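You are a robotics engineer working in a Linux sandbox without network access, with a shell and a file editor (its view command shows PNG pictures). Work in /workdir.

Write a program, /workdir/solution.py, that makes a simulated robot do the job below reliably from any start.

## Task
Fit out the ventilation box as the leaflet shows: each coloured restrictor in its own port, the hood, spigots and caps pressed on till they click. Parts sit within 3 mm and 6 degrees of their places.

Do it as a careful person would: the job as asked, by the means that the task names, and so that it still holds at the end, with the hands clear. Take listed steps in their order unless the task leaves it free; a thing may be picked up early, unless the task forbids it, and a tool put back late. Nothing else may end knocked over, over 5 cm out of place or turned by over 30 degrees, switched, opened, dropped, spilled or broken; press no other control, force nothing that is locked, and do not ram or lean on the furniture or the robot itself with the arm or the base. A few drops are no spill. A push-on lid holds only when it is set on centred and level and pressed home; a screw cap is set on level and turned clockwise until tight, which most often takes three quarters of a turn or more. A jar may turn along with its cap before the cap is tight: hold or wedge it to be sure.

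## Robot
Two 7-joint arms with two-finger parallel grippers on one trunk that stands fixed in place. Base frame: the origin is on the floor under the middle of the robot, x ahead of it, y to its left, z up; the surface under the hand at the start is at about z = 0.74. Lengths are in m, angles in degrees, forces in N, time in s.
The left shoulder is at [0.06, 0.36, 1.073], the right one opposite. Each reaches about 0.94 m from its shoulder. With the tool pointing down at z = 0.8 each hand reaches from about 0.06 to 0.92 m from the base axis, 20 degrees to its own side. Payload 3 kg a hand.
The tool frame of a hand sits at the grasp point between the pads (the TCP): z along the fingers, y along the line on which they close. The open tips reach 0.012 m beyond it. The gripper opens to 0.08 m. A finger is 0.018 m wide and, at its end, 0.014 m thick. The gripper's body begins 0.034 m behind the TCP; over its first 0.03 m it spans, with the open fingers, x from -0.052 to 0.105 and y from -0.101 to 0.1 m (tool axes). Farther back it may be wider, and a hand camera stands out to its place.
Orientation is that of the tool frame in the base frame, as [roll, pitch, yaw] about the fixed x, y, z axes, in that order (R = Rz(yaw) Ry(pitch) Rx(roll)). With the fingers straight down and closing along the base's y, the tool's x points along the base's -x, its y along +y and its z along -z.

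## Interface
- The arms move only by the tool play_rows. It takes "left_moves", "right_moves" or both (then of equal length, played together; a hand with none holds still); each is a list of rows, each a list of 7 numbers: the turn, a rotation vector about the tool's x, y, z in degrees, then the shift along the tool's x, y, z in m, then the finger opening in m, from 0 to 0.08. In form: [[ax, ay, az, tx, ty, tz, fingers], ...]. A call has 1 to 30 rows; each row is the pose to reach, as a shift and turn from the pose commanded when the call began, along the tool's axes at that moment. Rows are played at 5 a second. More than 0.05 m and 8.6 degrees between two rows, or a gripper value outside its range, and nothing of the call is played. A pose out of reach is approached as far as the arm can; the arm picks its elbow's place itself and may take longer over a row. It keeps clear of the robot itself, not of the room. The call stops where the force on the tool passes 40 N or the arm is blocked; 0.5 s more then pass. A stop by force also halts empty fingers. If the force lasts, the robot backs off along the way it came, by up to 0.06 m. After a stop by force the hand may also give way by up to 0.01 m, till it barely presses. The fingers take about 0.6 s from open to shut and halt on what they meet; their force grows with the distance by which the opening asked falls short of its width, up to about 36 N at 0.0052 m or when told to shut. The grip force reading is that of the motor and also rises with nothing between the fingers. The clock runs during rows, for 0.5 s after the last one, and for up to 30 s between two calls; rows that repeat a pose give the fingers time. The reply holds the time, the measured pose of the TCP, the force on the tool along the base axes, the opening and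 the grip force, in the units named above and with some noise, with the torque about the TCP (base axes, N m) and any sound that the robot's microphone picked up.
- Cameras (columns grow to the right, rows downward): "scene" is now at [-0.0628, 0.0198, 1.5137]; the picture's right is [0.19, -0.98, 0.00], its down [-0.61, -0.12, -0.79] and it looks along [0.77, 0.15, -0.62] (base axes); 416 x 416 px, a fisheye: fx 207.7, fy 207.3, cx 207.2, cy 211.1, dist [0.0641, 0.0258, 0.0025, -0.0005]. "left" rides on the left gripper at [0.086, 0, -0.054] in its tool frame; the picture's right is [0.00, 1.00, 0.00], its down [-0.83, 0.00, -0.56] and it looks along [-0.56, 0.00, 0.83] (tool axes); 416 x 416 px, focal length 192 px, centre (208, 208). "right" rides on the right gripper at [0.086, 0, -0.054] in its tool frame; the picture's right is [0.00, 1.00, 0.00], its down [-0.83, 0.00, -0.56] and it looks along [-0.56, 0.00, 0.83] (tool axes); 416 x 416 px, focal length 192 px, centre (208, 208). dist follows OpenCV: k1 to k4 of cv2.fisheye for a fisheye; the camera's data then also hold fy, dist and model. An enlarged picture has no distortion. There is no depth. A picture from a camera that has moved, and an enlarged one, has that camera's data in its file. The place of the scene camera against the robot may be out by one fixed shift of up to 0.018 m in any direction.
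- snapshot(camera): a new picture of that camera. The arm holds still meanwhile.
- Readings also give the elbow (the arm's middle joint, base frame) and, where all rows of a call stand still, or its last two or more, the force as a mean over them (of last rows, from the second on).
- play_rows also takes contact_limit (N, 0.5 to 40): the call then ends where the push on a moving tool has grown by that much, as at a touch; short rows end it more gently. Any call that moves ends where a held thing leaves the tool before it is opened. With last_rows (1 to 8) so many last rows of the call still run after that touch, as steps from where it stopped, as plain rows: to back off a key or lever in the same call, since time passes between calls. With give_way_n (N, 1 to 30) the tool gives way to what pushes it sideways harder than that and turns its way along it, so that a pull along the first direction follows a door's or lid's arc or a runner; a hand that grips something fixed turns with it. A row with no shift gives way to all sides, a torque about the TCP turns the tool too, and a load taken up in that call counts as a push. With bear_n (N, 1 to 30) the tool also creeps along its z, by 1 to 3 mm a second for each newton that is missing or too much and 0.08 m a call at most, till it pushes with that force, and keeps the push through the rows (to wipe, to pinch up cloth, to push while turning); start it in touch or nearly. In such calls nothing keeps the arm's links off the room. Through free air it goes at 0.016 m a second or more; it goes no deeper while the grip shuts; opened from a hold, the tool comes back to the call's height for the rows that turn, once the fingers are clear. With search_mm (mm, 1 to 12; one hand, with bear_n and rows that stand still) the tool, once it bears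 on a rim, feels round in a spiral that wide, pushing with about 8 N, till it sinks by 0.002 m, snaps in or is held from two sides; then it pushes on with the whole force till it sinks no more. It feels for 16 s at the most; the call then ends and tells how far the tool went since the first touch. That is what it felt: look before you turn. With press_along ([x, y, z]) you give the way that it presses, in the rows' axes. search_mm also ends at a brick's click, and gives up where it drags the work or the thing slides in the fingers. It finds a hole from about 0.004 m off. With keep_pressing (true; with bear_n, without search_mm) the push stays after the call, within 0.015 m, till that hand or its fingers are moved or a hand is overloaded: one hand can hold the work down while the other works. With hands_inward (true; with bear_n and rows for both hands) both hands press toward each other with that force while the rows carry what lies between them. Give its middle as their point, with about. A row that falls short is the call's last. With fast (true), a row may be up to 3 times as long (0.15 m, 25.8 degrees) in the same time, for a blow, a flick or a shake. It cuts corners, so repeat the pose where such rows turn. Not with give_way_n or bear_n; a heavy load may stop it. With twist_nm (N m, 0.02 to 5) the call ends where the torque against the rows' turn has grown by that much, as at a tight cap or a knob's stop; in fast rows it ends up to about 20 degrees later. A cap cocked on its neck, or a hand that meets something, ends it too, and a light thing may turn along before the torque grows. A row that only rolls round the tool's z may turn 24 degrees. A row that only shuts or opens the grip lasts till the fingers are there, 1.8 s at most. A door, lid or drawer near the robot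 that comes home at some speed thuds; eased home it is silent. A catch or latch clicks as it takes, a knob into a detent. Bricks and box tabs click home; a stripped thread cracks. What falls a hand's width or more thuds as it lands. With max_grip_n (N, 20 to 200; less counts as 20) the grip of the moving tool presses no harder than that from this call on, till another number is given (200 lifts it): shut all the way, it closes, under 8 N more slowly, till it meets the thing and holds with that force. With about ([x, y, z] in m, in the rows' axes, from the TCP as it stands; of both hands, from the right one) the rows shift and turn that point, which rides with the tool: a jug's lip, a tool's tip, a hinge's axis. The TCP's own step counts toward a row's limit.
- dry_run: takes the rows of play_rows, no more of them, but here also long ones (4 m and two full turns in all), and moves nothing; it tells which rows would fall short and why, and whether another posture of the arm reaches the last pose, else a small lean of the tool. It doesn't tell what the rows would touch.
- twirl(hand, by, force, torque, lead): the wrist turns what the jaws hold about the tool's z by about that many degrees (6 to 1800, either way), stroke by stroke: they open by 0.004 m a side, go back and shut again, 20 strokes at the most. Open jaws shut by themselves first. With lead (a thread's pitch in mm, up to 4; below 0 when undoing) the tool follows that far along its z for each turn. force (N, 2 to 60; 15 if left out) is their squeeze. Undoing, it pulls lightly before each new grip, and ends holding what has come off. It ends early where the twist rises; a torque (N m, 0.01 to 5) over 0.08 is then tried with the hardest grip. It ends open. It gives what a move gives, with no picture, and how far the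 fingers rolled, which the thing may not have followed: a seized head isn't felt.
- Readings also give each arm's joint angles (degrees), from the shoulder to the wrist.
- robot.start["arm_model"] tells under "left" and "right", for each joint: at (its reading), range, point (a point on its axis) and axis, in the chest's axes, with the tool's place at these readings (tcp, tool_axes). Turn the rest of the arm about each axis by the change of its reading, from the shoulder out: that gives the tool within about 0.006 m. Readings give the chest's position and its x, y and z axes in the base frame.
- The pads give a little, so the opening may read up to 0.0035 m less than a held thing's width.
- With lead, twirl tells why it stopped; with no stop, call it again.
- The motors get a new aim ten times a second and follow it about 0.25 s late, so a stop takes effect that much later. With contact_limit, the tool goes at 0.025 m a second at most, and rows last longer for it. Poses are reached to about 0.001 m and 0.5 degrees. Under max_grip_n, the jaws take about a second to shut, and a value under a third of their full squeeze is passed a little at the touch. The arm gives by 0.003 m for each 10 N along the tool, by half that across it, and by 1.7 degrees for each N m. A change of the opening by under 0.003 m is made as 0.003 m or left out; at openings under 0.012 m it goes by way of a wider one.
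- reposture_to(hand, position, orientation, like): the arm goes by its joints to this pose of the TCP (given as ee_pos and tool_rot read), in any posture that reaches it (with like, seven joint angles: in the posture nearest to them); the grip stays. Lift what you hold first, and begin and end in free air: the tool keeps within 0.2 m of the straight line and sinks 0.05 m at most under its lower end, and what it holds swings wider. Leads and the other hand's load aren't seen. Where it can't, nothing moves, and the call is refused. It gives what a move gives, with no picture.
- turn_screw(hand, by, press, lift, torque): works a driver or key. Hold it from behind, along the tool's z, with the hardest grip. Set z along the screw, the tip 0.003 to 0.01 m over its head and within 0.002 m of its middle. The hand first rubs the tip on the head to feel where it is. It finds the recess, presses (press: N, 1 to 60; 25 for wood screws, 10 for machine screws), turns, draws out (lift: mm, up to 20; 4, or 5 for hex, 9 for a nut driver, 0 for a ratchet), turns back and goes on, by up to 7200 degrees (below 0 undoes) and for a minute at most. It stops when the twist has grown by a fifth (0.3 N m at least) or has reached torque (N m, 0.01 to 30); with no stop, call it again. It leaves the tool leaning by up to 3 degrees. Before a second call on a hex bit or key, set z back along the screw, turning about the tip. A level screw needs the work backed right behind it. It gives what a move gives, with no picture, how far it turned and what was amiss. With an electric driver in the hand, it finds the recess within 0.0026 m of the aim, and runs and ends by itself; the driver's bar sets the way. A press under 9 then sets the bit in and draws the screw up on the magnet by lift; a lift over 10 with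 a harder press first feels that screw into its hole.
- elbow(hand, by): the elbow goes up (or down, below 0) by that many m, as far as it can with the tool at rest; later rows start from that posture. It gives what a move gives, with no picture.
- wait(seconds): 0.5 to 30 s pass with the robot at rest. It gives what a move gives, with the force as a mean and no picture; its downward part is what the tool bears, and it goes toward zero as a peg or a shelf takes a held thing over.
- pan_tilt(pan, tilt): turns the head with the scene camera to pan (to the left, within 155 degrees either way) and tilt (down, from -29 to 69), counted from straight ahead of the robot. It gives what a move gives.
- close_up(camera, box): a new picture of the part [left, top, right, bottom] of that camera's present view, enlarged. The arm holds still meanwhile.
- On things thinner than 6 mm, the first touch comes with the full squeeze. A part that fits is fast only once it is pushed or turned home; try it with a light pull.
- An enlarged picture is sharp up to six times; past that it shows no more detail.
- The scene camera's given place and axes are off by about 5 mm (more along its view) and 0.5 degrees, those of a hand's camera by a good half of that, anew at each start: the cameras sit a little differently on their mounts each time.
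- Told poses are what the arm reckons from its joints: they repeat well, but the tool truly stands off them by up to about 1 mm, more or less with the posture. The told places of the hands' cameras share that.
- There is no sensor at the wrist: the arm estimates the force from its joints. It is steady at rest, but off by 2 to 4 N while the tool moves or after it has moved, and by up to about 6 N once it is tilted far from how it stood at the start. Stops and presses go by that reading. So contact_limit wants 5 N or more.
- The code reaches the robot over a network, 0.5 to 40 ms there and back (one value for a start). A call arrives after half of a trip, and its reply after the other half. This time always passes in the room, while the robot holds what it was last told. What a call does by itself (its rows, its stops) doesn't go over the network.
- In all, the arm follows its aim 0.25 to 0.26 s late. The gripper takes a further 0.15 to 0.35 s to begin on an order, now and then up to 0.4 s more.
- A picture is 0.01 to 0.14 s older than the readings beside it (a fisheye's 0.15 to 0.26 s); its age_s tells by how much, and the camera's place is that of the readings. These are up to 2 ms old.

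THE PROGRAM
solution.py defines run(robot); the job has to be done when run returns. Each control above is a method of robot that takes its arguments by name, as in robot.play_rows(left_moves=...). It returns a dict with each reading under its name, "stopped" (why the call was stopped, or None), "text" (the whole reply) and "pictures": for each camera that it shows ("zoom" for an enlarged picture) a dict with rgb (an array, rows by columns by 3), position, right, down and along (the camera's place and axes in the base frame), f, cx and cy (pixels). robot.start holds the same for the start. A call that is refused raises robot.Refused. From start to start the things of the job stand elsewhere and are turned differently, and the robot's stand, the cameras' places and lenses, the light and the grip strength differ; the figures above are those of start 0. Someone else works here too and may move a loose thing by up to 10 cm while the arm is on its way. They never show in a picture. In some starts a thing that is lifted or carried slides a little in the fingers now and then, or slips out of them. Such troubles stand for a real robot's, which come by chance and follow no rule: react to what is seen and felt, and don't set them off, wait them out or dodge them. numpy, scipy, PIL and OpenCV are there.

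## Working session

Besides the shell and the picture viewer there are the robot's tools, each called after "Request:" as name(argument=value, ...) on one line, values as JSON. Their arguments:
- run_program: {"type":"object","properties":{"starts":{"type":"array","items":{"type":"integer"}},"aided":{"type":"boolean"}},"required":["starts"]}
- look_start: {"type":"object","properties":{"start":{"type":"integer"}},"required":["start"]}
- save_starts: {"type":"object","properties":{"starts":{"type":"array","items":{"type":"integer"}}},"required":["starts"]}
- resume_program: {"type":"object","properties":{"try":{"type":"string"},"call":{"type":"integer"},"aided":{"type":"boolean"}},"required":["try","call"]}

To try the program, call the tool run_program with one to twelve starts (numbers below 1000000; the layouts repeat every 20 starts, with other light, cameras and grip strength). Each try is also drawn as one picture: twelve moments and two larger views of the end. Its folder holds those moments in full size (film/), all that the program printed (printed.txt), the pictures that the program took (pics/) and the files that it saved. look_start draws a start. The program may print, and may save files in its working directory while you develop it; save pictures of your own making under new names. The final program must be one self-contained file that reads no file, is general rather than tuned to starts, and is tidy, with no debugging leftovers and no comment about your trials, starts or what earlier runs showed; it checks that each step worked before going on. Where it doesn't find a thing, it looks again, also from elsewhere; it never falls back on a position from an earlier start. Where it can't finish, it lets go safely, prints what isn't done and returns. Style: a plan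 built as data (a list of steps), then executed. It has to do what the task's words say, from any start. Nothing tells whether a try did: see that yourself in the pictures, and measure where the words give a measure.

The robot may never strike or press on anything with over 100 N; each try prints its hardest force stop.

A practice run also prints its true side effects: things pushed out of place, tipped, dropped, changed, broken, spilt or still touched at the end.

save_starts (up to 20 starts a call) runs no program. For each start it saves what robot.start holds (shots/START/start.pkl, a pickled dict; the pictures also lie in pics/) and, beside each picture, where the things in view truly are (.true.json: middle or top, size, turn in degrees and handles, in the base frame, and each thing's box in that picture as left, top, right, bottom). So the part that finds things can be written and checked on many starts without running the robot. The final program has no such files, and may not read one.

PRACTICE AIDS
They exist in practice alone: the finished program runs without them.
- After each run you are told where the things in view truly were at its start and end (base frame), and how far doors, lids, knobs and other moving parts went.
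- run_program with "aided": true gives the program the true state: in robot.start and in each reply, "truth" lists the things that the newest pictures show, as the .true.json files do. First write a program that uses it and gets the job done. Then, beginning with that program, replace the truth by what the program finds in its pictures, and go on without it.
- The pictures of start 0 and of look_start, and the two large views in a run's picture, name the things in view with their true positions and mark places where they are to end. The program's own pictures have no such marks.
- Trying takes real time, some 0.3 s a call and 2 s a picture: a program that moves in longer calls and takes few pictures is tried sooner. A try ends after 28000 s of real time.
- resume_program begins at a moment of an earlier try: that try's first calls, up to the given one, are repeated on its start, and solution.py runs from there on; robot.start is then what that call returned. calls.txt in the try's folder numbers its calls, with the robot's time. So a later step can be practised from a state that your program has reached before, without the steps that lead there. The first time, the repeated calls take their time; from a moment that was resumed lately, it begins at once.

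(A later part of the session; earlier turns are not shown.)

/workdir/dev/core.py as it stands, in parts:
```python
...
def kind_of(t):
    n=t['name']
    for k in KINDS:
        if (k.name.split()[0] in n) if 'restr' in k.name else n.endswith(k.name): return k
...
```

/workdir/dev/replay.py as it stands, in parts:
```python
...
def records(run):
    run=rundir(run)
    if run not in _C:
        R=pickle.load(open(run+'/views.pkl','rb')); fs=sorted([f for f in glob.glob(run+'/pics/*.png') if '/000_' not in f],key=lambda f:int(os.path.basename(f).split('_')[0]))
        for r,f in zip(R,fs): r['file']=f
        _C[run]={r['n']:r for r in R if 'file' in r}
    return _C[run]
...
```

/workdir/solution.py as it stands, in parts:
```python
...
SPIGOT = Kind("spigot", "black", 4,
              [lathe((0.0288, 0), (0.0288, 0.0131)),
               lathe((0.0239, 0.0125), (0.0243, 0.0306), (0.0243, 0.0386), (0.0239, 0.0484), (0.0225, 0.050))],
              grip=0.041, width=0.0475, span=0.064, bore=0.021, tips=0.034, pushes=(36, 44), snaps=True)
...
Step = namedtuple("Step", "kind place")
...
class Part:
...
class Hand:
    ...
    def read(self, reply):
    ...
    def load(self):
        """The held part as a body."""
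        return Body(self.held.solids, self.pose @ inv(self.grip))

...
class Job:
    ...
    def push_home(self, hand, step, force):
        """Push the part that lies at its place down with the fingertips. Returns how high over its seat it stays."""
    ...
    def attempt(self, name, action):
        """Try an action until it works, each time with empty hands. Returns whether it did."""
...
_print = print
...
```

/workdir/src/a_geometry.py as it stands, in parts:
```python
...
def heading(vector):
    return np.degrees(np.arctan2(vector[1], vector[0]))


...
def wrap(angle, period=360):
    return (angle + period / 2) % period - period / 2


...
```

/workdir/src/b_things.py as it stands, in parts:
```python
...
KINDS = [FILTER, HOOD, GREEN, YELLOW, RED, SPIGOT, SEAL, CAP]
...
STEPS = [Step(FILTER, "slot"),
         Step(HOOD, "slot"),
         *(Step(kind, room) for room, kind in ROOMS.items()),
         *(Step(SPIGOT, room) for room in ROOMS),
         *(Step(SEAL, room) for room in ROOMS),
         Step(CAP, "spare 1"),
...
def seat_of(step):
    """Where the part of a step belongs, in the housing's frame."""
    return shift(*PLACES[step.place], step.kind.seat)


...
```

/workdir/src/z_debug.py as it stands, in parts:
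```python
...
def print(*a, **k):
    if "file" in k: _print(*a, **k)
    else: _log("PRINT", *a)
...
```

Request:
run_program(starts=[147,148,152,153,142,144,156,157], aided=true)

```text
start 147: the program ran to its end; ended at 785 s after 487 calls; force stops 1, the hardest at 43 N; side effects: none; picture: runs/024_start147/film.png
truly, at the start (base frame, m): air distribution housing middle [0.498, 0.13, 0.793], turned -90.0 degrees; pleated filter middle [0.492, 0.38, 0.785], turned -90.0 degrees; green flow restrictor middle [0.338, 0.186, 0.76], turned -36.0 degrees; yellow flow restrictor middle [0.334, 0.046, 0.76], turned 104.0 degrees; red flow restrictor middle [0.348, 0.259, 0.76], turned -90.0 degrees; yellow flow restrictor middle [0.348, 0.109, 0.76], turned -90.0 degrees; blue duct seal middle [0.445, -0.191, 0.754], turned -90.0 degrees; blue duct seal middle [0.453, -0.312, 0.754], turned 119.0 degrees; blue duct seal middle [0.553, -0.133, 0.754], turned 38.0 degrees; blue duct seal middle [0.542, -0.301, 0.754], turned -177.0 degrees; orange filter hood middle [0.342, 0.413, 0.759], turned 26.0 degrees; black duct spigot middle [0.318, -0.039, 0.774], turned 167.0 degrees; black duct spigot middle [0.351, -0.162, 0.774], turned 56.0 degrees; black duct spigot middle [0.302, -0.308, 0.772], turned -151.0 degrees; black duct spigot middle [0.445, -0.106, 0.774], turned -90.0 degrees; white blanking cap middle [0.432, 0.549, 0.756], turned -105.0 degrees
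truly, at the end (base frame, m): air distribution housing middle [0.498, 0.13, 0.793], turned -90.0 degrees; green flow restrictor middle [0.542, 0.164, 0.84], turned -90.0 degrees; red flow restrictor middle [0.454, 0.164, 0.84], turned -93.0 degrees; blue duct seal middle [0.445, -0.191, 0.754], turned -90.0 degrees; blue duct seal middle [0.453, -0.313, 0.754], turned 119.0 degrees; blue duct seal middle [0.553, -0.133, 0.754], turned 38.0 degrees; blue duct seal middle [0.542, -0.301, 0.754], turned -177.0 degrees; orange filter hood middle [0.498, 0.237, 0.84], turned 90.0 degrees; black duct spigot middle [0.455, 0.079, 0.854], turned 164.0 degrees; black duct spigot middle [0.542, 0.165, 0.854], turned 61.0 degrees; black duct spigot middle [0.281, -0.325, 0.77], turned -158.0 degrees; black duct spigot middle [0.543, -0.005, 0.854], turned -86.0 degrees; white blanking cap middle [0.432, 0.549, 0.756], turned -105.0 degrees; white blanking cap middle [0.544, 0.549, 0.756], turned -15.0 degrees
done 9

start 148: the program ran to its end; ended at 644 s after 454 calls; force stops 0; side effects: none; picture: runs/024_start148/film.png
truly, at the start (base frame, m): air distribution housing middle [0.516, 0.086, 0.793], turned -89.0 degrees; pleated filter middle [0.506, 0.336, 0.785], turned -89.0 degrees; green flow restrictor middle [0.324, 0.392, 0.76], turned 55.0 degrees; yellow flow restrictor middle [0.345, -0.076, 0.76], turned -159.0 degrees; red flow restrictor middle [0.346, 0.067, 0.76], turned 23.0 degrees; yellow flow restrictor middle [0.37, 0.005, 0.76], turned -96.0 degrees; blue duct seal middle [0.466, -0.235, 0.754], turned -89.0 degrees; blue duct seal middle [0.479, -0.374, 0.752], turned -59.0 degrees; blue duct seal middle [0.584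, -0.136, 0.754], turned 170.0 degrees; blue duct seal middle [0.578, -0.231, 0.754], turned -122.0 degrees; orange filter hood middle [0.589, 0.435, 0.759], turned -41.0 degrees; black duct spigot middle [0.375, -0.151, 0.774], turned -89.0 degrees; black duct spigot middle [0.376, -0.236, 0.774], turned -89.0 degrees; black duct spigot middle [0.329, -0.377, 0.77], turned 27.0 degrees; black duct spigot middle [0.494, -0.144, 0.774], turned 11.0 degrees; white blanking cap middle [0.316, 0.292, 0.757], turned 99.0 degrees
truly, at the end (base frame, m): air distribution housing middle [0.516, 0.086, 0.793], turned -89.0 degrees; yellow flow restrictor middle [0.562, -0.047, 0.84], turned -89.0 degrees; yellow flow restrictor middle [0.473, 0.035, 0.84], turned -89.0 degrees; blue duct seal middle [0.472, 0.035, 0.848], turned 3.0 degrees; blue duct seal middle [0.559, 0.121, 0.848], turned -7.0 degrees; blue duct seal middle [0.471, 0.12, 0.848], turned -164.0 degrees; blue duct seal middle [0.562, -0.048, 0.848], turned -106.0 degrees; orange filter hood middle [0.514, 0.193, 0.84], turned -89.0 degrees; black duct spigot middle [0.559, 0.122, 0.854], turned -83.0 degrees; black duct spigot middle [0.562, -0.048, 0.854], turned -84.0 degrees; black duct spigot middle [0.471, 0.12, 0.854], turned 108.0 degrees; black duct spigot middle [0.473, 0.035, 0.854], turned 27.0 degrees; white blanking cap middle [0.474, -0.05, 0.837], turned -2.0 degrees; white blanking cap middle [0.561, 0.037, 0.837], turned -91.0 degrees
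done 16

start 152: the program ran to its end; ended at 611 s after 437 calls; force stops 0; side effects: none; picture: runs/024_start152/film.png
truly, at the start (base frame, m): air distribution housing middle [0.487, 0.039, 0.793], turned -88.0 degrees; pleated filter middle [0.472, 0.289, 0.785], turned -88.0 degrees; green flow restrictor middle [0.28, 0.106, 0.76], turned 175.0 degrees; yellow flow restrictor middle [0.545, -0.197, 0.76], turned -30.0 degrees; red flow restrictor middle [0.327, 0.274, 0.76], turned 152.0 degrees; yellow flow restrictor middle [0.321, 0.015, 0.76], turned -21.0 degrees; blue duct seal middle [0.445, -0.283, 0.754], turned -88.0 degrees; blue duct seal middle [0.448, -0.368, 0.754], turned -88.0 degrees; blue duct seal middle [0.535, -0.279, 0.754], turned -88.0 degrees; blue duct seal middle [0.538, -0.364, 0.754], turned -88.0 degrees; orange filter hood middle [0.38, 0.454, 0.759], turned -26.0 degrees; black duct spigot middle [0.356, -0.14, 0.774], turned 1.0 degrees; black duct spigot middle [0.355, -0.286, 0.774], turned -88.0 degrees; black duct spigot middle [0.365, -0.389, 0.774], turned 19.0 degrees; black duct spigot middle [0.442, -0.198, 0.774], turned -88.0 degrees; white blanking cap middle [0.482, 0.403, 0.757], turned -158.0 degrees
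truly, at the end (base frame, m): air distribution housing middle [0.487, 0.039, 0.793], turned -88.0 degrees; yellow flow restrictor middle [0.445, -0.012, 0.84], turned -85.0 degrees; yellow flow restrictor middle [0.537, -0.094, 0.84], turned -88.0 degrees; blue duct seal middle [0.442, 0.072, 0.848], turned -39.0 degrees; blue duct seal middle [0.537, -0.094, 0.848], turned -66.0 degrees; blue duct seal middle [0.53, 0.075, 0.848], turned 7.0 degrees; blue duct seal middle [0.446, -0.012, 0.848], turned -45.0 degrees; orange filter hood middle [0.483, 0.146, 0.84], turned -88.0 degrees; black duct spigot middle [0.537, -0.094, 0.854], turned -6.0 degrees; black duct spigot middle [0.442, 0.073, 0.854], turned -62.0 degrees; black duct spigot middle [0.445, -0.012, 0.854], turned 68.0 degrees; black duct spigot middle [0.53, 0.076, 0.854], turned -62.0 degrees; white blanking cap middle [0.533, -0.009, 0.837], turned 180.0 degrees; white blanking cap middle [0.449, -0.097, 0.837], turned -134.0 degrees
done 16

start 153: the program ran to its end; ended at 719 s after 527 calls; force stops 0; side effects: none; picture: runs/024_start153/film.png
truly, at the start (base frame, m): air distribution housing middle [0.603, 0.078, 0.793], turned -90.0 degrees; pleated filter middle [0.599, 0.328, 0.785], turned -90.0 degrees; green flow restrictor middle [0.465, 0.405, 0.76], turned -80.0 degrees; yellow flow restrictor middle [0.418, -0.019, 0.76], turned -4.0 degrees; red flow restrictor middle [0.423, 0.049, 0.76], turned -93.0 degrees; yellow flow restrictor middle [0.417, 0.126, 0.76], turned -139.0 degrees; blue duct seal middle [0.546, -0.242, 0.754], turned -90.0 degrees; blue duct seal middle [0.508, -0.37, 0.754], turned -77.0 degrees; blue duct seal middle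 [0.662, -0.194, 0.754], turned -90.0 degrees; blue duct seal middle [0.647, -0.346, 0.754], turned 21.0 degrees; orange filter hood middle [0.596, 0.501, 0.759], turned 137.0 degrees; black duct spigot middle [0.456, -0.156, 0.774], turned -90.0 degrees; black duct spigot middle [0.456, -0.241, 0.774], turned -90.0 degrees; black duct spigot middle [0.413, -0.321, 0.774], turned -3.0 degrees; black duct spigot middle [0.546, -0.157, 0.774], turned -90.0 degrees; white blanking cap middle [0.415, 0.32, 0.757], turned 143.0 degrees
truly, at the end (base frame, m): air distribution housing middle [0.602, 0.078, 0.793], turned -90.0 degrees; yellow flow restrictor middle [0.557, 0.028, 0.84], turned 90.0 degrees; blue duct seal middle [0.645, -0.058, 0.848], turned -68.0 degrees; blue duct seal middle [0.558, 0.113, 0.848], turned 27.0 degrees; blue duct seal middle [0.557, 0.027, 0.847], turned -75.0 degrees; orange filter hood middle [0.603, 0.185, 0.84], turned 90.0 degrees; black duct spigot middle [0.647, 0.113, 0.854], turned -75.0 degrees; black duct spigot middle [0.558, 0.028, 0.854], turned -76.0 degrees; black duct spigot middle [0.645, -0.057, 0.854], turned 15.0 degrees; black duct spigot middle [0.559, 0.113, 0.854], turned -104.0 degrees; white blanking cap middle [0.646, 0.028, 0.837], turned 130.0 degrees; white blanking cap middle [0.557, -0.057, 0.837], turned -78.0 degrees
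done 16

start 142: the program ran to its end; ended at 630 s after 452 calls; force stops 0; side effects: none; picture: runs/024_start142/film.png
truly, at the start (base frame, m): air distribution housing middle [0.612, 0.183, 0.793], turned -90.0 degrees; pleated filter middle [0.605, 0.433, 0.785], turned -90.0 degrees; green flow restrictor middle [0.455, 0.177, 0.76], turned -10.0 degrees; yellow flow restrictor middle [0.658, -0.027, 0.76], turned 92.0 degrees; red flow restrictor middle [0.435, 0.288, 0.76], turned -73.0 degrees; yellow flow restrictor middle [0.415, 0.105, 0.76], turned 89.0 degrees; blue duct seal middle [0.542, -0.17, 0.754], turned 94.0 degrees; blue duct seal middle [0.55, -0.256, 0.754], turned 11.0 degrees; blue duct seal middle [0.634, -0.118, 0.754], turned 179.0 degrees; blue duct seal middle [0.642, -0.266, 0.754], turned 69.0 degrees; orange filter hood middle [0.601, 0.528, 0.759], turned 77.0 degrees; black duct spigot middle [0.42, 0.0, 0.774], turned -23.0 degrees; black duct spigot middle [0.468, -0.138, 0.774], turned -90.0 degrees; black duct spigot middle [0.459, -0.21, 0.774], turned 89.0 degrees; black duct spigot middle [0.558, -0.053, 0.774], turned -90.0 degrees; white blanking cap middle [0.47, 0.364, 0.757], turned 95.0 degrees
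truly, at the end (base frame, m): air distribution housing middle [0.612, 0.183, 0.793], turned -90.0 degrees; yellow flow restrictor middle [0.569, 0.133, 0.84], turned 91.0 degrees; blue duct seal middle [0.568, 0.133, 0.848], turned 156.0 degrees; blue duct seal middle [0.656, 0.048, 0.848], turned 35.0 degrees; blue duct seal middle [0.568, 0.217, 0.848], turned 131.0 degrees; orange filter hood middle [0.611, 0.29, 0.84], turned 90.0 degrees; black duct spigot middle [0.655, 0.218, 0.854], turned -45.0 degrees; black duct spigot middle [0.656, 0.048, 0.854], turned -87.0 degrees; black duct spigot middle [0.568, 0.132, 0.854], turned 105.0 degrees; black duct spigot middle [0.567, 0.217, 0.854], turned -53.0 degrees; white blanking cap middle [0.568, 0.047, 0.837], turned 46.0 degrees; white blanking cap middle [0.656, 0.133, 0.837], turned 33.0 degrees
done 16

start 144: the program ran to its end; ended at 608 s after 435 calls; force stops 0; side effects: none; picture: runs/024_start144/film.png
truly, at the start (base frame, m): air distribution housing middle [0.576, -0.039, 0.793], turned -92.0 degrees; pleated filter middle [0.582, 0.211, 0.785], turned -92.0 degrees; green flow restrictor middle [0.387, -0.187, 0.76], turned -124.0 degrees; yellow flow restrictor middle [0.422, -0.127, 0.76], turned -92.0 degrees; red flow restrictor middle [0.405, 0.113, 0.76], turned -32.0 degrees; yellow flow restrictor middle [0.399, -0.064, 0.76], turned -65.0 degrees; blue duct seal middle [0.508, -0.356, 0.754], turned -92.0 degrees; blue duct seal middle [0.504, -0.441, 0.754], turned -92.0 degrees; blue duct seal middle [0.581, -0.372, 0.754], turned 179.0 degrees; blue duct seal middle [0.594, -0.445, 0.754], turned -92.0 degrees; orange filter hood middle [0.412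, 0.318, 0.759], turned -159.0 degrees; black duct spigot middle [0.612, -0.276, 0.774], turned 108.0 degrees; black duct spigot middle [0.418, -0.352, 0.774], turned -92.0 degrees; black duct spigot middle [0.376, -0.484, 0.773], turned 30.0 degrees; black duct spigot middle [0.511, -0.271, 0.774], turned -92.0 degrees; white blanking cap middle [0.546, 0.297, 0.757], turned 10.0 degrees
truly, at the end (base frame, m): air distribution housing middle [0.576, -0.039, 0.793], turned -92.0 degrees; yellow flow restrictor middle [0.53, -0.087, 0.84], turned -92.0 degrees; blue duct seal middle [0.534, -0.001, 0.848], turned -57.0 degrees; blue duct seal middle [0.53, -0.086, 0.848], turned -151.0 degrees; blue duct seal middle [0.615, -0.175, 0.848], turned -69.0 degrees; orange filter hood middle [0.581, 0.068, 0.84], turned -93.0 degrees; black duct spigot middle [0.534, -0.002, 0.854], turned 144.0 degrees; black duct spigot middle [0.615, -0.176, 0.854], turned -78.0 degrees; black duct spigot middle [0.622, -0.006, 0.854], turned 84.0 degrees; black duct spigot middle [0.53, -0.087, 0.854], turned -68.0 degrees; white blanking cap middle [0.618, -0.091, 0.837], turned 24.0 degrees; white blanking cap middle [0.527, -0.172, 0.837], turned -104.0 degrees
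done 16

start 156: the program ran to its end; ended at 692 s after 527 calls; force stops 0; side effects: none; picture: runs/024_start156/film.png
truly, at the start (base frame, m): air distribution housing middle [0.584, 0.15, 0.793], turned -92.0 degrees; pleated filter middle [0.586, 0.401, 0.785], turned -92.0 degrees; green flow restrictor middle [0.413, 0.229, 0.76], turned -7.0 degrees; yellow flow restrictor middle [0.597, -0.082, 0.76], turned -17.0 degrees; red flow restrictor middle [0.438, 0.285, 0.76], turned -92.0 degrees; yellow flow restrictor middle [0.414, 0.117, 0.76], turned -42.0 degrees; blue duct seal middle [0.435, -0.166, 0.754], turned 44.0 degrees; blue duct seal middle [0.518, -0.253, 0.754], turned -92.0 degrees; blue duct seal middle [0.61, -0.17, 0.754], turned -92.0 degrees; blue duct seal middle [0.625, -0.254, 0.754], turned -44.0 degrees; orange filter hood middle [0.63, 0.535, 0.759], turned -158.0 degrees; black duct spigot middle [0.432, -0.08, 0.774], turned -92.0 degrees; black duct spigot middle [0.402, 0.011, 0.774], turned 110.0 degrees; black duct spigot middle [0.428, -0.25, 0.774], turned -92.0 degrees; black duct spigot middle [0.516, -0.076, 0.774], turned -20.0 degrees; white blanking cap middle [0.401, 0.41, 0.757], turned -162.0 degrees
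truly, at the end (base frame, m): air distribution housing middle [0.584, 0.15, 0.793], turned -92.0 degrees; yellow flow restrictor middle [0.539, 0.103, 0.84], turned -91.0 degrees; blue duct seal middle [0.539, 0.102, 0.848], turned 88.0 degrees; blue duct seal middle [0.542, 0.185, 0.848], turned -59.0 degrees; blue duct seal middle [0.625, 0.015, 0.848], turned -5.0 degrees; orange filter hood middle [0.587, 0.257, 0.84], turned -92.0 degrees; black duct spigot middle [0.539, 0.102, 0.854], turned -85.0 degrees; black duct spigot middle [0.629, 0.184, 0.854], turned 76.0 degrees; black duct spigot middle [0.624, 0.014, 0.854], turned -76.0 degrees; black duct spigot middle [0.541, 0.187, 0.854], turned 31.0 degrees; white blanking cap middle [0.627, 0.099, 0.837], turned 166.0 degrees; white blanking cap middle [0.536, 0.017, 0.837], turned 52.0 degrees
done 16

start 157: the program ran to its end; ended at 668 s after 489 calls; force stops 0; side effects: none; picture: runs/024_start157/film.png
truly, at the start (base frame, m): air distribution housing middle [0.615, 0.038, 0.793], turned -92.0 degrees; pleated filter middle [0.618, 0.288, 0.785], turned -92.0 degrees; yellow flow restrictor middle [0.479, -0.069, 0.76], turned -9.0 degrees; red flow restrictor middle [0.407, -0.047, 0.76], turned 12.0 degrees; yellow flow restrictor middle [0.465, 0.023, 0.76], turned -92.0 degrees; blue duct seal middle [0.55, -0.28, 0.754], turned -92.0 degrees; blue duct seal middle [0.542, -0.395, 0.754], turned 91.0 degrees; blue duct seal middle [0.679, -0.257, 0.754], turned 179.0 degrees; blue duct seal middle [0.652, -0.419, 0.752], turned -28.0 degrees; orange filter hood middle [0.585, 0.439, 0.759], turned 7.0 degrees; black duct spigot middle [0.425, -0.19,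 0.774], turned 164.0 degrees; black duct spigot middle [0.47, -0.284, 0.774], turned 18.0 degrees; black duct spigot middle [0.457, -0.362, 0.774], turned -92.0 degrees; black duct spigot middle [0.553, -0.195, 0.774], turned -92.0 degrees; white blanking cap middle [0.473, 0.37, 0.757], turned 30.0 degrees; white blanking cap middle [0.729, 0.354, 0.757], turned 43.0 degrees
truly, at the end (base frame, m): air distribution housing middle [0.615, 0.038, 0.793], turned -92.0 degrees; yellow flow restrictor middle [0.569, -0.011, 0.84], turned -92.0 degrees; blue duct seal middle [0.569, -0.011, 0.848], turned 126.0 degrees; blue duct seal middle [0.655, -0.098, 0.848], turned 3.0 degrees; orange filter hood middle [0.619, 0.145, 0.84], turned 88.0 degrees; black duct spigot middle [0.655, -0.098, 0.854], turned 162.0 degrees; black duct spigot middle [0.57, -0.011, 0.854], turned 35.0 degrees; black duct spigot middle [0.66, 0.071, 0.854], turned -56.0 degrees; black duct spigot middle [0.572, 0.074, 0.854], turned -108.0 degrees; white blanking cap middle [0.567, -0.096, 0.837], turned -3.0 degrees; white blanking cap middle [0.658, -0.014, 0.837], turned 7.0 degrees
done 16
```

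```bash
cd /workdir && python dev/summ.py 024 1500
```

```text
== 024_start142 #218 track 0.49/0.56; #362 thud stopped row 6 (right hand): the held thing left the too; #362 seal at study: the seal slipped out of the fingers; 630.2 END cpu 108 done 16 
== 024_start144 #149 elbow; red study#149 feels 3; 607.8 END cpu 105 done 16 
== 024_start147 #175 red at study: the fingers did not close on the red; #185 red at study: the red is not where it was; #210 yaw -12; #213 bar -9; #213 red at study: the red does not sit in its place; #236 None stopped row 3 (left hand): the force on the tool passed; #255 yaw -12; #258 bar -10; #258 red at study: the red does not sit in its place; red study#213 feels 4; #292 bar -4; #301 None stopped row 4 (right hand): the held thing left the too; #301 spigot at lounge: the spigot slipped out of the fingers; #312 None stopped row 4 (right hand): the held thing left the too; #312 spigot at lounge: the spigot slipped out of the fingers; #370 thud stopped row 5 (right hand): the held thing left the too; #370 spigot at bed 2: the spigot slipped out of the fingers; spigot bed 2#370 feels 3; #406 elbow; #416 None stopped row 4 (left hand): the held thing left the tool; #416 spigot at study: the spigot slipped out of the fingers; #420 elbow; #437 spigot at study: the left hand fell short; #445 elbow; #445 spigot at study: the left hand fell short; #452 elbow; #452 spigot at study: the left hand fell short; #459 elbow; #459 spigot at study: the left hand fell short; #466 elbow; #466 spigot at study: the left hand fell short; #473 elbow; #473 spigot at study: the left hand fell short; #480 elbow; #480 spigot at study: the left hand fell short; #487 elbow; #487 Not done: spigot at study, seal at lounge, seal at bed 1, seal at bed 2, se; 785.4 END cpu 136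 done 9 || 785.4 END cpu 136 done 9
== 024_start148 #454 elbow; 643.7 END cpu 102 done 16 
== 024_start152 #129 elbow; #318 sits  0.02/0.15 F; #331 pushed 1.5 lean 0; seal bed 1#298 feels 3; 610.8 END cpu 105 done 16 
== 024_start153 #161 red at study: the fingers did not close on the red; #171 red at study: the red is not where it was; #249 elbow; #320 sits  0.02/0.15 F; #341 pushed 2.2 lean 0; seal lounge#296 feels 3; #362 sits  0.02/0.15 F; #377 pushed 6.7 lean 0; #388 pushed 0.6 lean 0; seal bed 1#342 feels 4; #413 sits  0.01/0.15 F; #424 pushed 31.6 lean 0; #436 pop stopped; #438 pushed 1.8 lean 0; seal bed 2#389 feels 4; 719.1 END cpu 105 done 16 
== 024_start156 #116 yaw 10; #119 bar 9; #119 yellow at bed 1: the yellow does not sit in its place; #141 yaw 10; #144 bar 10; #144 yellow at bed 1: the yellow does not sit in its place; #216 thud stopped row 3 (left hand): the held thing left the tool; #216 red at study: the red slipped out of the fingers; #243 yaw -10; #246 bar -9; #246 red at study: the red does not sit in its place; 691.7 END cpu 124 done 16 
== 024_start157 #123 yaw 12; #126 bar 11; #126 yellow at bed 1: the yellow does not sit in its place; #198 yaw 4; #325 elbow; #373 sits  0.01/0.15 F; #389 pushed 4.1 lean 0; #399 pushed 1.7 lean 0; seal bed 2#348 feels 4; #466 grip 0.57,0.90 [ 0.  0.4 3.8 -0.  0.3 -0.1]; 667.6 END cpu 110 done 16 
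```

```bash
cd /workdir && sed -n '/STEP.*spigot study/,$p' runs/024_start147/log.txt | cut -c1-165 | head -90
```

```text
 536.4 STEP #403 spigot study
 536.4  #403 take left cost 3.7 lean 0 [ 306. -303.  747.] 
 546.6   #406 elbow right [ 34 -33 -58 127 -29  74 -11] [-16 -16 -17 128  -5  67 -30]
 554.2   #410 measure 0.91/0.21 [-0.8  0.6  0.5] slant 16 vs truth [-1.3  0.6 -0.4]
 560.5   #413 feel from [-4.9 -6.4] to [ 0.5  0.4 -0. ] F [ 1.   0.1 -0.4]
 562.4   closed 0.0465
 563.8   w 0.0465 twist 8 q [ 39  70  58  72 -67  81  -8]
 565.8    #416 heard None stopped row 4 (left hand): the held thing left the tool; 
 565.8 PRINT spigot at study: the spigot slipped out of the fingers
 578.6   #420 elbow left [-112   81  120  122  -65  110   16] [-16 -16 -16 128  -5  68 -30]
 578.6 STEP #420 spigot study
 580.5   #422 discover [] missing ['spi']
 582.2   #424 discover [] missing ['spi']
 584.7   #426 discover [] missing ['spi']
 587.6   #428 discover [] missing ['spi']
 590.3   #430 discover [] missing ['spi']
 598.3   #433 discover [] missing ['spi']
 601.0   #435 discover [] missing ['spi']
 604.5   #437 discover ['spi'] missing []
 604.5  #437 take left cost 4.6 lean 0 [ 284. -321.  745.] 
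 620.7 PRINT spigot at study: the left hand fell short
 634.8   #445 elbow left [-113   80  120  121  -65  110   16] [-16 -16 -16 128  -5  67 -30]
 634.8 STEP #445 spigot study
 634.8  #445 take left cost 4.6 lean 0 [ 284. -321.  745.] 
 646.6 PRINT spigot at study: the left hand fell short
 660.5   #452 elbow left [-114   79  120  122  -64  108   16] [-16 -16 -17 128  -5  67 -30]
 660.5 STEP #452 spigot study
 660.5  #452 take left cost 4.6 lean 0 [ 284. -321.  745.] 
 672.2 PRINT spigot at study: the left hand fell short
 686.2   #459 elbow left [-114   78  119  122  -64  108   15] [-16 -16 -16 128  -5  67 -30]
 686.2 STEP #459 spigot study
 686.2  #459 take left cost 4.6 lean 0 [ 284. -321.  745.] 
 698.3 PRINT spigot at study: the left hand fell short
 710.3   #466 elbow left [-111   82  121  121  -66  111   16] [-17 -16 -15 128  -5  67 -30]
 710.3 STEP #466 spigot study
 710.3  #466 take left cost 4.6 lean 0 [ 284. -321.  745.] 
 721.8 PRINT spigot at study: the left hand fell short
 734.2   #473 elbow left [-114   78  119  122  -63  107   15] [-16 -16 -16 128  -5  68 -30]
 734.2 STEP #473 spigot study
 734.2  #473 take left cost 4.6 lean 0 [ 284. -321.  745.] 
 748.1 PRINT spigot at study: the left hand fell short
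 760.8   #480 elbow left [-117   74  118  122  -61  103   13] [-16 -16 -16 128  -5  68 -30]
 760.8 STEP #480 spigot study
 760.8  #480 take left cost 4.7 lean 0 [ 284. -321.  745.] 
 772.6 PRINT spigot at study: the left hand fell short
 785.4   #487 elbow left [-112   81  120  122  -66  110   16] [-16 -16 -16 128  -5  68 -30]
 785.4 PRINT Not done: spigot at study, seal at lounge, seal at bed 1, seal at bed 2, seal at study, cap at spare 1, cap at spare 2
 785.4 END cpu 136 done 9
```

```bash
cd /workdir && (grep -A4 "sits 0.0" runs/024_start153/log.txt; grep -A4 "#424 pushed" runs/024_start153/log.txt; grep -A6 "sits 0.0" runs/024_start157/log.txt; grep -A4 "sits 0.0" runs/024_start152/log.txt; grep -A4 "#377 pushed" runs/024_start153/log.txt;) | cut -c1-330; sed -n 425,442p runs/024_start153/calls.txt
```

```text
 457.5   #320 sits 0.02/0.15 [ 0.   0.2  0.  -0.   0.  -0.1] False vs truth [ -0.9  -0.7 -33.5] 
 465.4   #327 feel from [ 0.1 -0. ] to [ 0.3 -0.3 35.6] F [0.2 0.1 0.9]
 478.6   #339 press False [-0 -0  8]-0.3 [-0  2 12]-1.9 [-1  1 15]-3.1 [-1  0 15]-4.9 [ 0  1 16]-6.3 [-2  0 16]-7.2 [ 2  2 15]-8.0 [2 5 4]-16.2 [4 5 4]-21.2 [3 6 6]-25.9 [3 6 5]-31.4 [-1  1 -2]-3.5
 481.2   #341 pushed 2.2 lean 0
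 481.2   #342 sits 0.85/0.15 [ 0.8 -0.1  0.2 -0.2  0.  -0.5] True vs truth [-0.2 -0.5 -1.3] 
--
 505.1   #362 sits 0.02/0.15 [-0.  -0.2  0.   0.  -0.   0.1] False vs truth [ -1.3  -1.  -34.3] 
 512.6   #368 feel from [0.  0.3] to [ 0.4  0.  35.3] F [0.5 1.9 0.6]
 520.2   #375 press False [-0  2  1]-5.0 [0 2 0]-9.8 [1 2 1]-14.9 [1 4 4]-18.7 [4 3 4]-23.3 [3 5 4]-26.6 [-1  2 -1]-2.9
 522.8   #377 pushed 6.7 lean 0
 530.3   #382 feel from [0.4 0.3] to [-0.3 -0.4  3.5] F [0.  1.9 2. ]
--
 563.0   #413 sits 0.01/0.15 [-0.2  0.2 -0.  -0.  -0.  -0. ] False vs truth [ -0.7  -0.7 -34.7] 
 570.6   #419 feel from [0.4 0.2] to [ 0.1  0.6 35.3] F [-1.2  1.   1. ]
 573.7   #422 press False [-3  3  8]-0.5 [-2  2 16]-1.7 [-1  2  1]-0.8
 576.3   #424 pushed 31.6 lean 0
 581.6   #428 feel from [ 0.2 -0.1] to [ 0.4  0.2 33.6] F [-3.1 -0.4  2.2]
 576.3   #424 pushed 31.6 lean 0
 581.6   #428 feel from [ 0.2 -0.1] to [ 0.4  0.2 33.6] F [-3.1 -0.4  2.2]
 590.3    #436 heard pop stopped 
 590.3   #436 press False [-3  1 11]-0.1 [-2  1 17]-1.8 [-1  2 16]-6.5 [-1  1 16]-11.5 [2 4 3]-23.1 [3 5 5]-26.7 [-1  3 11]-29.8 [-1  0 -2]-3.7
 593.0   #438 pushed 1.8 lean 0
 514.6   #373 sits 0.01/0.15 [-0.1  0.3  0.  -0.  -0.  -0.1] False vs truth [  0.3   2.1 -34.4] 
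 521.9   #379 feel from [-0.  -0.1] to [ 0.5  0.2 35.2] F [ 0.  -0.2 -1.2]
 530.6   #387 press False [ 0 -1  6]-0.3 [ 2  1 11]-2.8 [ 1  0 12]-6.0 [ 0 -1 -0]-16.0 [-0 -1  0]-20.6 [3 2 2]-24.6 [4 2 3]-29.1 [-1 -2  0]-2.9
 533.2   #389 pushed 4.1 lean 0
 540.7   #393 feel from [ 0.1 -0.2] to [0.5 0.3 4. ] F [ 1.  -0.1  0.6]
 544.9   #397 press False [ 1 -1  9]-0.1 [ 1 -1 18]-0.2 [ 1 -2 25]-0.3 [3 0 3]-0.1
 547.9   #399 pushed 1.7 lean 0
 450.1   #318 sits 0.02/0.15 [-0.  -0.2  0.   0.  -0.   0.1] False vs truth [ -0.3  -1.5 -34.4] 
 460.4   #326 feel from [ 0.3 -0.3] to [0.6 0.5 3.6] F [-0.8  0.4  1.3]
 463.6   #329 press False [-1 -0 11]-0.1 [-1 -0 17]-0.1 [1 1 3]0.0
 466.5   #331 pushed 1.5 lean 0
 466.5   #332 sits 0.95/0.14 [ 0.1  0.6  0.   0.2 -0.1 -1. ] True vs truth [ 0.5 -0.6 -1.3] 
 522.8   #377 pushed 6.7 lean 0
 530.3   #382 feel from [0.4 0.3] to [-0.3 -0.4  3.5] F [0.  1.9 2. ]
 534.6   #386 press False [-2 -1 12]-0.4 [-3  0 17]-0.5 [-5 -2 25]-0.9 [-4  0  4]0.0
 537.6   #388 pushed 0.6 lean 0
 537.6   #389 sits 0.94/0.15 [ 0.2  0.5  0.  -0.1 -0.2 -1.1] True vs truth [-0.6 -1.2 -1.3] 
425 578.4 s play_rows
426 579.3 s play_rows
427 580.2 s play_rows
428 581.6 s play_rows
429 582.7 s play_rows
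430 583.9 s play_rows
431 585.0 s play_rows
432 586.1 s play_rows
433 587.2 s play_rows
434 588.3 s play_rows
435 589.4 s play_rows
436 590.3 s play_rows
437 591.6 s play_rows
438 593.0 s play_rows
439 593.0 s close_up
440 594.7 s play_rows
441 598.6 s play_rows
442 599.7 s play_rows
```

```bash
cd /workdir && cat > /tmp/t43.py <<'E'
import sys; sys.path.insert(0,'/workdir/dev')
from replay import *
for run,lo,hi in (('024_start156',90,175),('024_start156',195,280),('024_start157',100,160),('024_start147',160,295)):
    print('==',run)
    for n,r in records(run).items():
        if not lo<=n<=hi: continue
        k=STEPS[r['done']].kind
        if not k.barred: continue
        if r['held'] is not None: P=r['pose']@inv(r['grip'])
        else:
            c=[p for i,p in r['loose'] if KINDS[i] is k]
            c.append(r['housing']@seat_of(STEPS[r['done']]))
            P=min(c,key=lambda p:norm((p-r['pose'])[:2,3]))
        t=[t for t in r['truth'] if kind_of(t) is k]
        if not t: continue
        t=min(t,key=lambda t:norm(t['centre']-P[:3,3]))
        print(n,r['by'][:8],'H' if r['held'] is not None else '-','true-est %.0f'%wrap(t['yaw']-heading(P[:,0]),180),'true-tool %.0f'%wrap(t['yaw']-heading(r['pose'][:,0]),180),'tilt',t['tilt'],'w %.4f'%r['width'],end=' | ' if r['by']!='bar_is_straight' else '\n')
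E
python /tmp/t43.py
```

```text
== 024_start156
92 sits - true-est 1 true-tool 11 tilt 0 w 0.0277 | 95 bar_is_s - true-est 1 true-tool 14 tilt 0 w 0.0277
97 inspect - true-est 1 true-tool -27 tilt 0 w 0.0277 | 100 inspect - true-est 1 true-tool -28 tilt 0 w 0.0277 | 108 look_pas H true-est 10 true-tool -20 tilt 0 w 0.0108 | 110 look_pas H true-est 10 true-tool -20 tilt 0 w 0.0108 | 111 line_up H true-est 10 true-tool -20 tilt 0 w 0.0108 | 116 sits - true-est 10 true-tool -20 tilt 0 w 0.0277 | 119 bar_is_s - true-est -8 true-tool 58 tilt 0 w 0.0277
121 inspect - true-est -8 true-tool 58 tilt 0 w 0.0277 | 123 inspect - true-est 10 true-tool -10 tilt 0 w 0.0277 | 125 inspect - true-est 10 true-tool -80 tilt 0 w 0.0277 | 133 look_pas H true-est 10 true-tool -50 tilt 0 w 0.0108 | 135 look_pas H true-est 10 true-tool -50 tilt 0 w 0.0108 | 136 line_up H true-est 10 true-tool -50 tilt 0 w 0.0108 | 141 sits - true-est 10 true-tool -50 tilt 0 w 0.0277 | 144 bar_is_s - true-est 10 true-tool -52 tilt 0 w 0.0277
146 inspect - true-est 10 true-tool -52 tilt 0 w 0.0277 | 148 inspect - true-est 10 true-tool -50 tilt 0 w 0.0277 | 150 inspect - true-est 10 true-tool 59 tilt 0 w 0.0277 | 158 look_pas H true-est 1 true-tool -40 tilt 0 w 0.0108 | 160 look_pas H true-est 0 true-tool -40 tilt 1 w 0.0108 | 161 line_up H true-est -0 true-tool -40 tilt 1 w 0.0108 | 170 sits - true-est -0 true-tool -40 tilt 0 w 0.0277 | 173 bar_is_s - true-est -8 true-tool 43 tilt 0 w 0.0277
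== 024_start156
199 sits - true-est 0 true-tool 70 tilt 0 w 0.0277 | 202 bar_is_s - true-est 0 true-tool 74 tilt 0 w 0.0277
206 inspect - true-est 0 true-tool 88 tilt 0 w 0.0277 | 209 inspect - true-est 0 true-tool -90 tilt 0 w 0.0277 | 218 search - true-est -37 true-tool 68 tilt 0 w 0.0799 | 220 inspect - true-est -37 true-tool 52 tilt 0 w 0.0279 | 223 inspect - true-est -4 true-tool 56 tilt 0 w 0.0279 | 231 look_pas H true-est -10 true-tool 50 tilt 0 w 0.0106 | 233 look_pas H true-est -10 true-tool 50 tilt 0 w 0.0106 | 234 line_up H true-est -10 true-tool 50 tilt 0 w 0.0106 | 243 sits - true-est -10 true-tool 50 tilt 0 w 0.0277 | 246 bar_is_s - true-est -10 true-tool 48 tilt 0 w 0.0277
248 inspect - true-est -10 true-tool -87 tilt 0 w 0.0277 | 250 inspect - true-est -10 true-tool 90 tilt 0 w 0.0277 | 252 inspect - true-est -10 true-tool 20 tilt 0 w 0.0277 | 260 look_pas H true-est -0 true-tool 40 tilt 1 w 0.0106 | 262 look_pas H true-est 3 true-tool 43 tilt 1 w 0.0106 | 263 line_up H true-est 3 true-tool 43 tilt 1 w 0.0106 | 270 sits - true-est 3 true-tool 43 tilt 0 w 0.0286 | 273 bar_is_s - true-est 3 true-tool 31 tilt 0 w 0.0286
== 024_start157
102 bar_is_s - true-est 0 true-tool 88 tilt 0 w 0.0277
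104 inspect - true-est 0 true-tool 88 tilt 0 w 0.0277 | 107 inspect - true-est 0 true-tool -90 tilt 0 w 0.0277 | 115 look_pas H true-est 11 true-tool -79 tilt 0 w 0.0106 | 117 look_pas H true-est 11 true-tool -79 tilt 0 w 0.0106 | 118 line_up H true-est 11 true-tool -79 tilt 0 w 0.0106 | 123 sits - true-est 12 true-tool -78 tilt 0 w 0.0277 | 126 bar_is_s - true-est 12 true-tool 55 tilt 0 w 0.0277
129 inspect - true-est 12 true-tool 40 tilt 0 w 0.0280 | 131 inspect - true-est 12 true-tool 42 tilt 0 w 0.0280 | 133 inspect - true-est 12 true-tool -28 tilt 0 w 0.0280 | 142 look_pas H true-est -1 true-tool 59 tilt 1 w 0.0106 | 144 look_pas H true-est -0 true-tool 60 tilt 1 w 0.0106 | 145 line_up H true-est -0 true-tool 60 tilt 1 w 0.0106 | 150 sits - true-est -0 true-tool 60 tilt 0 w 0.0277 | 153 bar_is_s - true-est -0 true-tool 58 tilt 0 w 0.0277
155 inspect - true-est -6 true-tool -10 tilt 0 w 0.0277 | 158 inspect - true-est -6 true-tool -6 tilt 0 w 0.0277 | == 024_start147
161 bar_is_s - true-est -0 true-tool 90 tilt 0 w 0.0278
165 inspect - true-est -0 true-tool -75 tilt 0 w 0.0285 | 168 inspect - true-est 4 true-tool 74 tilt 0 w 0.0285 | 181 inspect - true-est 1 true-tool -74 tilt 0 w 0.0280 | 184 inspect - true-est -1 true-tool 89 tilt 0 w 0.0280 | 185 inspect - true-est 1 true-tool 89 tilt 0 w 0.0280 | 190 inspect - true-est 1 true-tool 76 tilt 0 w 0.0278 | 193 inspect - true-est 8 true-tool 88 tilt 0 w 0.0278 | 201 look_pas H true-est -1 true-tool 89 tilt 1 w 0.0107 | 203 look_pas H true-est -12 true-tool 78 tilt 0 w 0.0107 | 204 line_up H true-est -12 true-tool 78 tilt 0 w 0.0107 | 210 sits - true-est -12 true-tool 78 tilt 0 w 0.0278 | 213 bar_is_s - true-est -12 true-tool 78 tilt 0 w 0.0278
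215 inspect - true-est -12 true-tool -72 tilt 0 w 0.0278 | 217 inspect - true-est -12 true-tool -72 tilt 0 w 0.0278 | 219 inspect - true-est -12 true-tool 38 tilt 0 w 0.0278 | 227 look_pas H true-est -11 true-tool -72 tilt 7 w 0.0105 | 229 look_pas H true-est -11 true-tool -72 tilt 8 w 0.0105 | 230 line_up H true-est -11 true-tool -72 tilt 8 w 0.0105 | 240 look_pas H true-est -11 true-tool -72 tilt 0 w 0.0105 | 242 look_pas H true-est -11 true-tool -72 tilt 0 w 0.0105 | 243 line_up H true-est -11 true-tool -72 tilt 0 w 0.0105 | 255 sits - true-est -12 true-tool -73 tilt 0 w 0.0275 | 258 bar_is_s - true-est -12 true-tool -72 tilt 0 w 0.0275
260 inspect - true-est -12 true-tool -72 tilt 0 w 0.0275 | 262 inspect - true-est -12 true-tool -72 tilt 0 w 0.0275 | 264 inspect - true-est -12 true-tool 38 tilt 0 w 0.0275 | 266 inspect - true-est -12 true-tool -2 tilt 0 w 0.0275 | 268 inspect - true-est -12 true-tool 38 tilt 0 w 0.0275 | 270 inspect - true-est -12 true-tool -2 tilt 0 w 0.0275 | 278 look_pas H true-est -3 true-tool 17 tilt 3 w 0.0107 | 280 look_pas H true-est -3 true-tool 17 tilt 2 w 0.0107 | 281 line_up H true-est -3 true-tool 17 tilt 2 w 0.0107 | 283 look_pas H true-est -3 true-tool 18 tilt 17 w 0.0107 | 284 line_up H true-est -3 true-tool 18 tilt 17 w 0.0107 | 289 sits - true-est -3 true-tool 17 tilt 0 w 0.0278 | 292 bar_is_s - true-est -3 true-tool 27 tilt 0 w 0.0278
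```

```bash
cd /workdir && sed -n '/STEP #162\|STEP #161/,/STEP #29[0-9] spigot/p' runs/024_start147/log.txt | grep -v track | cut -c1-150; sed -n 228,238p runs/024_start147/calls.txt; sed -n '/STEP #149/,/STEP #17/p' runs/024_start153/log.txt | cut -c1-150 | head -20
```

```text
 223.1 STEP #161 red restrictor study
 223.1  #161 take right cost 4.1 lean 14 [347. 260. 749.] 
 240.2   #168 measure 0.98/0.21 [ 0.3 -0.   1.4] slant 0 vs truth [-0.5  0.5  1.4]
 251.5   #175 feel from [ 0.3 -0.3] to [-0.3  0.3 -0.1] F [-0.8  0.6  0.5]
 255.3 PRINT red restrictor at study: the fingers did not close on the red restrictor
 255.3 STEP #178 red restrictor study
 255.3  #178 take right cost 4.1 lean 14 [347. 259. 750.] 
 263.9   #184 measure 0.00/0.21 [ 1.5  0.7 -1.4] slant 0 vs truth [-6.1 93.2  0. ]
 263.9   #185 discover ['red'] missing []
 263.9 PRINT red restrictor at study: the red restrictor is not where it was
 263.9 STEP #185 red restrictor study
 263.9  #185 take left cost 2.0 lean 14 [356. 168. 749.] 
 278.8   #193 measure 0.94/0.20 [-2.3 -0.4 -0.5] slant 1 vs truth [-1.5  1.2 -0.6]
 284.7   #196 feel from [-0.2 -0. ] to [-0.1  0.4 -0.2] F [ 0.4  0.1 -1.8]
 286.0   closed 0.0107
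 287.3   w 0.0107 twist 80 q [-96 -14 132 169 -13 -10  52]
 291.0   #201 grip 0.97 [-0.2  1.  -0.  -0.1 -0.1  0.1] w 0.0107 vs truth [-0.9  0.8 -0.2]
 292.4   #203 grip 0.91 [-0.2 -0.4 -0.  -0.  -0.  -0.1] w 0.0107 vs truth [-1.6  0.3 -0.9]
 292.4   #204 grip 0.98 [-0.4 -0.1 -0.1 -0.   0.1 -0.2] w 0.0107 vs truth [-1.3  0.3 -0.7]
 296.1   #207 feel from [ 0.2 -0.2] to [-0.1  0.4 -0.1] F [ 1.6 -0.7 -0.8]
 298.5   #210 sits 0.88/0.04 [-0.9  0.6  0.1 -0.4  0.1 -0.1] True vs truth [-0.5  0.4 -0.7] yaw -12
 301.3   #213 bar -9
 301.3 PRINT red restrictor at study: the red restrictor does not sit in its place
 301.3 STEP #213 red restrictor study
 301.3  #213 take left cost 1.0 lean 0 [453. 165. 828.] 
 305.1   #217 measure 0.72/0.17 [-0.9  0.7  5. ] slant 8 vs truth [-3.   1.5  4.1]
 308.4   #219 measure 0.74/0.23 [-0.7  0.7  4.8] slant 9 vs truth [-3.3  1.1  3.8]
 316.9   #223 feel from [-2.3  1. ] to [-0.6  0.2  0.1] F [ 0.9  0.2 -0.2]
 318.2   closed 0.0105
 319.5   w 0.0105 twist 38 q [ -8  -1  35 156   4  17 -10]
 320.6   #227 grip 0.74 [ 0.5 -0.1 -0.1 -0.1  0.1  0. ] w 0.0105 vs truth [-3.4  2.   3.9]
 321.9   #229 grip 0.78 [ 0.5 -0.3  0.1  0.   0.  -0.1] w 0.0105 vs truth [-3.8  1.9  3.5]
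 321.9   #230 grip 0.87 [-0.3  0.3  0.1  0.1  0.2 -0. ] w 0.0105 vs truth [-3.4  2.   3.4]
 327.1    #236 heard None stopped row 3 (left hand): the force on the tool passed i
 327.1   #236 feel from [-1.2  0.5] to [-0.2  0.8 10.4] F [0.4 0.1 0.5]
 330.1   #240 grip 0.76 [ 0.4  0.3  0.2 -0.1 -0.  -0. ] w 0.0105 vs truth [-3.7  2.5  3.6]
 331.3   #242 grip 0.95 [-0.1 -0.3  0.3  0.  -0.1 -0. ] w 0.0105 vs truth [-3.8  2.   3.4]
 331.3   #243 grip 0.93 [-1.1  0.2  1.  -0.1 -0.3 -0.1] w 0.0105 vs truth [-2.7  1.6  2.4]
 336.4   #249 feel from [ 0.4 -0.3] to [ 0.4 -0.2  8.7] F [-0.3  0.2  0.2]
 339.8   #252 feel from [0.1 0.1] to [-0.1 -0.1  0.1] F [-0.2 -0.4  0.1]
 342.4   #255 sits 0.80/0.05 [ 0.5  0.5 -0.4 -0.5  0.3 -1.6] True vs truth [-0.9  0.3 -0.3] yaw -12
 345.2   #258 bar -10
 345.2 PRINT red restrictor at study: the red restrictor does not sit in its place
 345.2 STEP #258 red restrictor study
 345.2  #258 take left cost 1.0 lean 0 [453. 165. 829.] 
 348.3   #262 measure 0.79/0.18 [ 0.7 -0.5  1.8] slant 6 vs truth [-1.8  0.5  1.9]
 351.7   #264 measure 0.70/0.27 [ 0.2 -0.5  2.9] slant 4 vs truth [-1.8 -0.3  3. ]
 357.0   #266 measure 0.68/0.36 [ 0.3 -0.5  3.2] slant 3 vs truth [-1.4 -0.2  3.3]
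 362.6   #268 measure 0.69/0.49 [ 0.2 -0.4  3.3] slant 3 vs truth [-1.6 -0.1  3.4]
 368.5   #270 measure 0.70/0.66 [ 0.3 -0.3  3.1] slant 2 vs truth [-1.4  0.1  3.2]
 376.0   #274 feel from [-0.3 -0.8] to [ 0.7 -0.3 -0.1] F [-0.5 -1.  -1.2]
 377.3   closed 0.0107
 378.6   w 0.0107 twist -47 q [  1   2  26 149  -7  29 -86]
 379.7   #278 grip 0.77 [-0.4 -0.2 -0.  -0.  -0.1 -0. ] w 0.0107 vs truth [-1.3 -0.9  3.2]
 381.1   #280 grip 0.74 [-0.1  0.3  0.   0.  -0.  -0. ] w 0.0107 vs truth [-1.3 -0.6  3.4]
 381.1   #281 grip 0.62,0.59,0.77 [-5.1  0.7  4.   2.1 14.3  0.2] w 0.0107 vs truth [-1.5 -1.5 -1.5]
 382.9   #283 grip 0.73 [-0.1 -0.1  0.1  0.  -0.   0.1] w 0.0107 vs truth [-0.6 -2.  -1.4]
 382.9   #284 grip 0.75 [ 0.   0.  -0.1  0.1  0.   0.1] w 0.0107 vs truth [-0.5 -2.  -1.3]
 386.0   #286 feel from [-0.1 -0.4] to [ 0.1 -0.6  2.1] F [-1.1 -0.4 -1.2]
 388.4   #289 sits 0.93/0.05 [ 0.3 -0.5 -0.5  0.3  0.3  0. ] True vs truth [-0.9  1.1 -0.5] yaw -3
 391.5   #292 bar -4
 391.5 STEP #292 spigot lounge
228 321.9 s play_rows
229 321.9 s snapshot
230 322.1 s close_up
231 323.1 s play_rows
232 323.8 s play_rows
233 324.6 s play_rows
234 325.3 s play_rows
235 326.0 s play_rows
236 327.1 s play_rows
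237 328.0 s play_rows
238 328.9 s play_rows
```

```bash
cd /workdir && cat > dev/res.py <<'E'
"""python dev/res.py RUN N code.py : solution.py = debug build + state of the view nearest before call N + code (def go(job, robot))"""
import sys,os,base64,pickle,glob
import numpy as np
run=sorted(glob.glob('/workdir/runs/'+sys.argv[1]+'*'))[0]; n=int(sys.argv[2])
R=pickle.load(open(run+'/views.pkl','rb')); before=[r for r in R if r['n']<=n]
L=lambda x: x.tolist() if isinstance(x,np.ndarray) else x
r=before[-1]
st=dict(cams={h:[(L(q['error']),L(q['cast'])) for q in before if q['hand']==h][-1] for h in('left','right')},housing=L(r['housing']),board=L(r['board']),
  loose=[(i,L(p)) for i,p in r['loose']],done=r['done'],stand=L(r['stand']),handled=r['handled'],hand=r['hand'],held=r['held'],grip=L(r['grip']))
src=''.join(open(f).read() for f in sorted(glob.glob('/workdir/src/[a-z]_*.py')))
open('/workdir/solution.py','w').write(src+'''
_ST=%r
def _run(robot):
    robot.start=dict(robot.start); A=lambda x: None if x is None else np.array(x)
    robot.start.setdefault("chest position",[0,0,1.073]); robot.start.setdefault("arm_model",{"left":{"point":[0,[.06,.36,0]]},"right":{"point":[0,[.06,-.36,0]]}})
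    job=Job(robot); s=job.scene
    for h in job.hands:
        h.camera.error,h.camera.cast=map(A,_ST["cams"][h.side]); h.opening=round(h.width,3)
        if h.side==_ST["hand"]:
            job.busy=h
            if _ST["held"] is not None and h.opening<KINDS[_ST["held"]].width+.002: h.held,h.grip,h.opening=KINDS[_ST["held"]],A(_ST["grip"]),0.0
    s.housing,s.board,s.stand=A(_ST["housing"]),A(_ST["board"]),A(_ST["stand"]); s.loose=[Part(KINDS[i],A(p)) for i,p in _ST["loose"]]
    s.done=STEPS[:_ST["done"]]; s.handled={KINDS[i] for i in _ST["handled"]}
    go(job,robot)
def rest(job,count=99):
    for step in STEPS[len(job.scene.done):][:count]:
        if not job.attempt(step.kind.name+" at "+step.place,partial(job.carry_out,step)): break
'''%st+open(sys.argv[3]).read())
print(st['hand'],st['done'],st['held'])
E
cat > /tmp/g1.py <<'E'
def go(job, robot):
    h = job.busy
    job.scene.done = job.scene.done[:12]
    for room in ("bed 2", "bed 1"):
        h.snapped = False
        r = job.push_home(h, Step(SPIGOT, room), 40)
        _print(room, "snapped", h.snapped, r)
E
python dev/res.py 024_start153 439 /tmp/g1.py
```

```text
right 12 None
```

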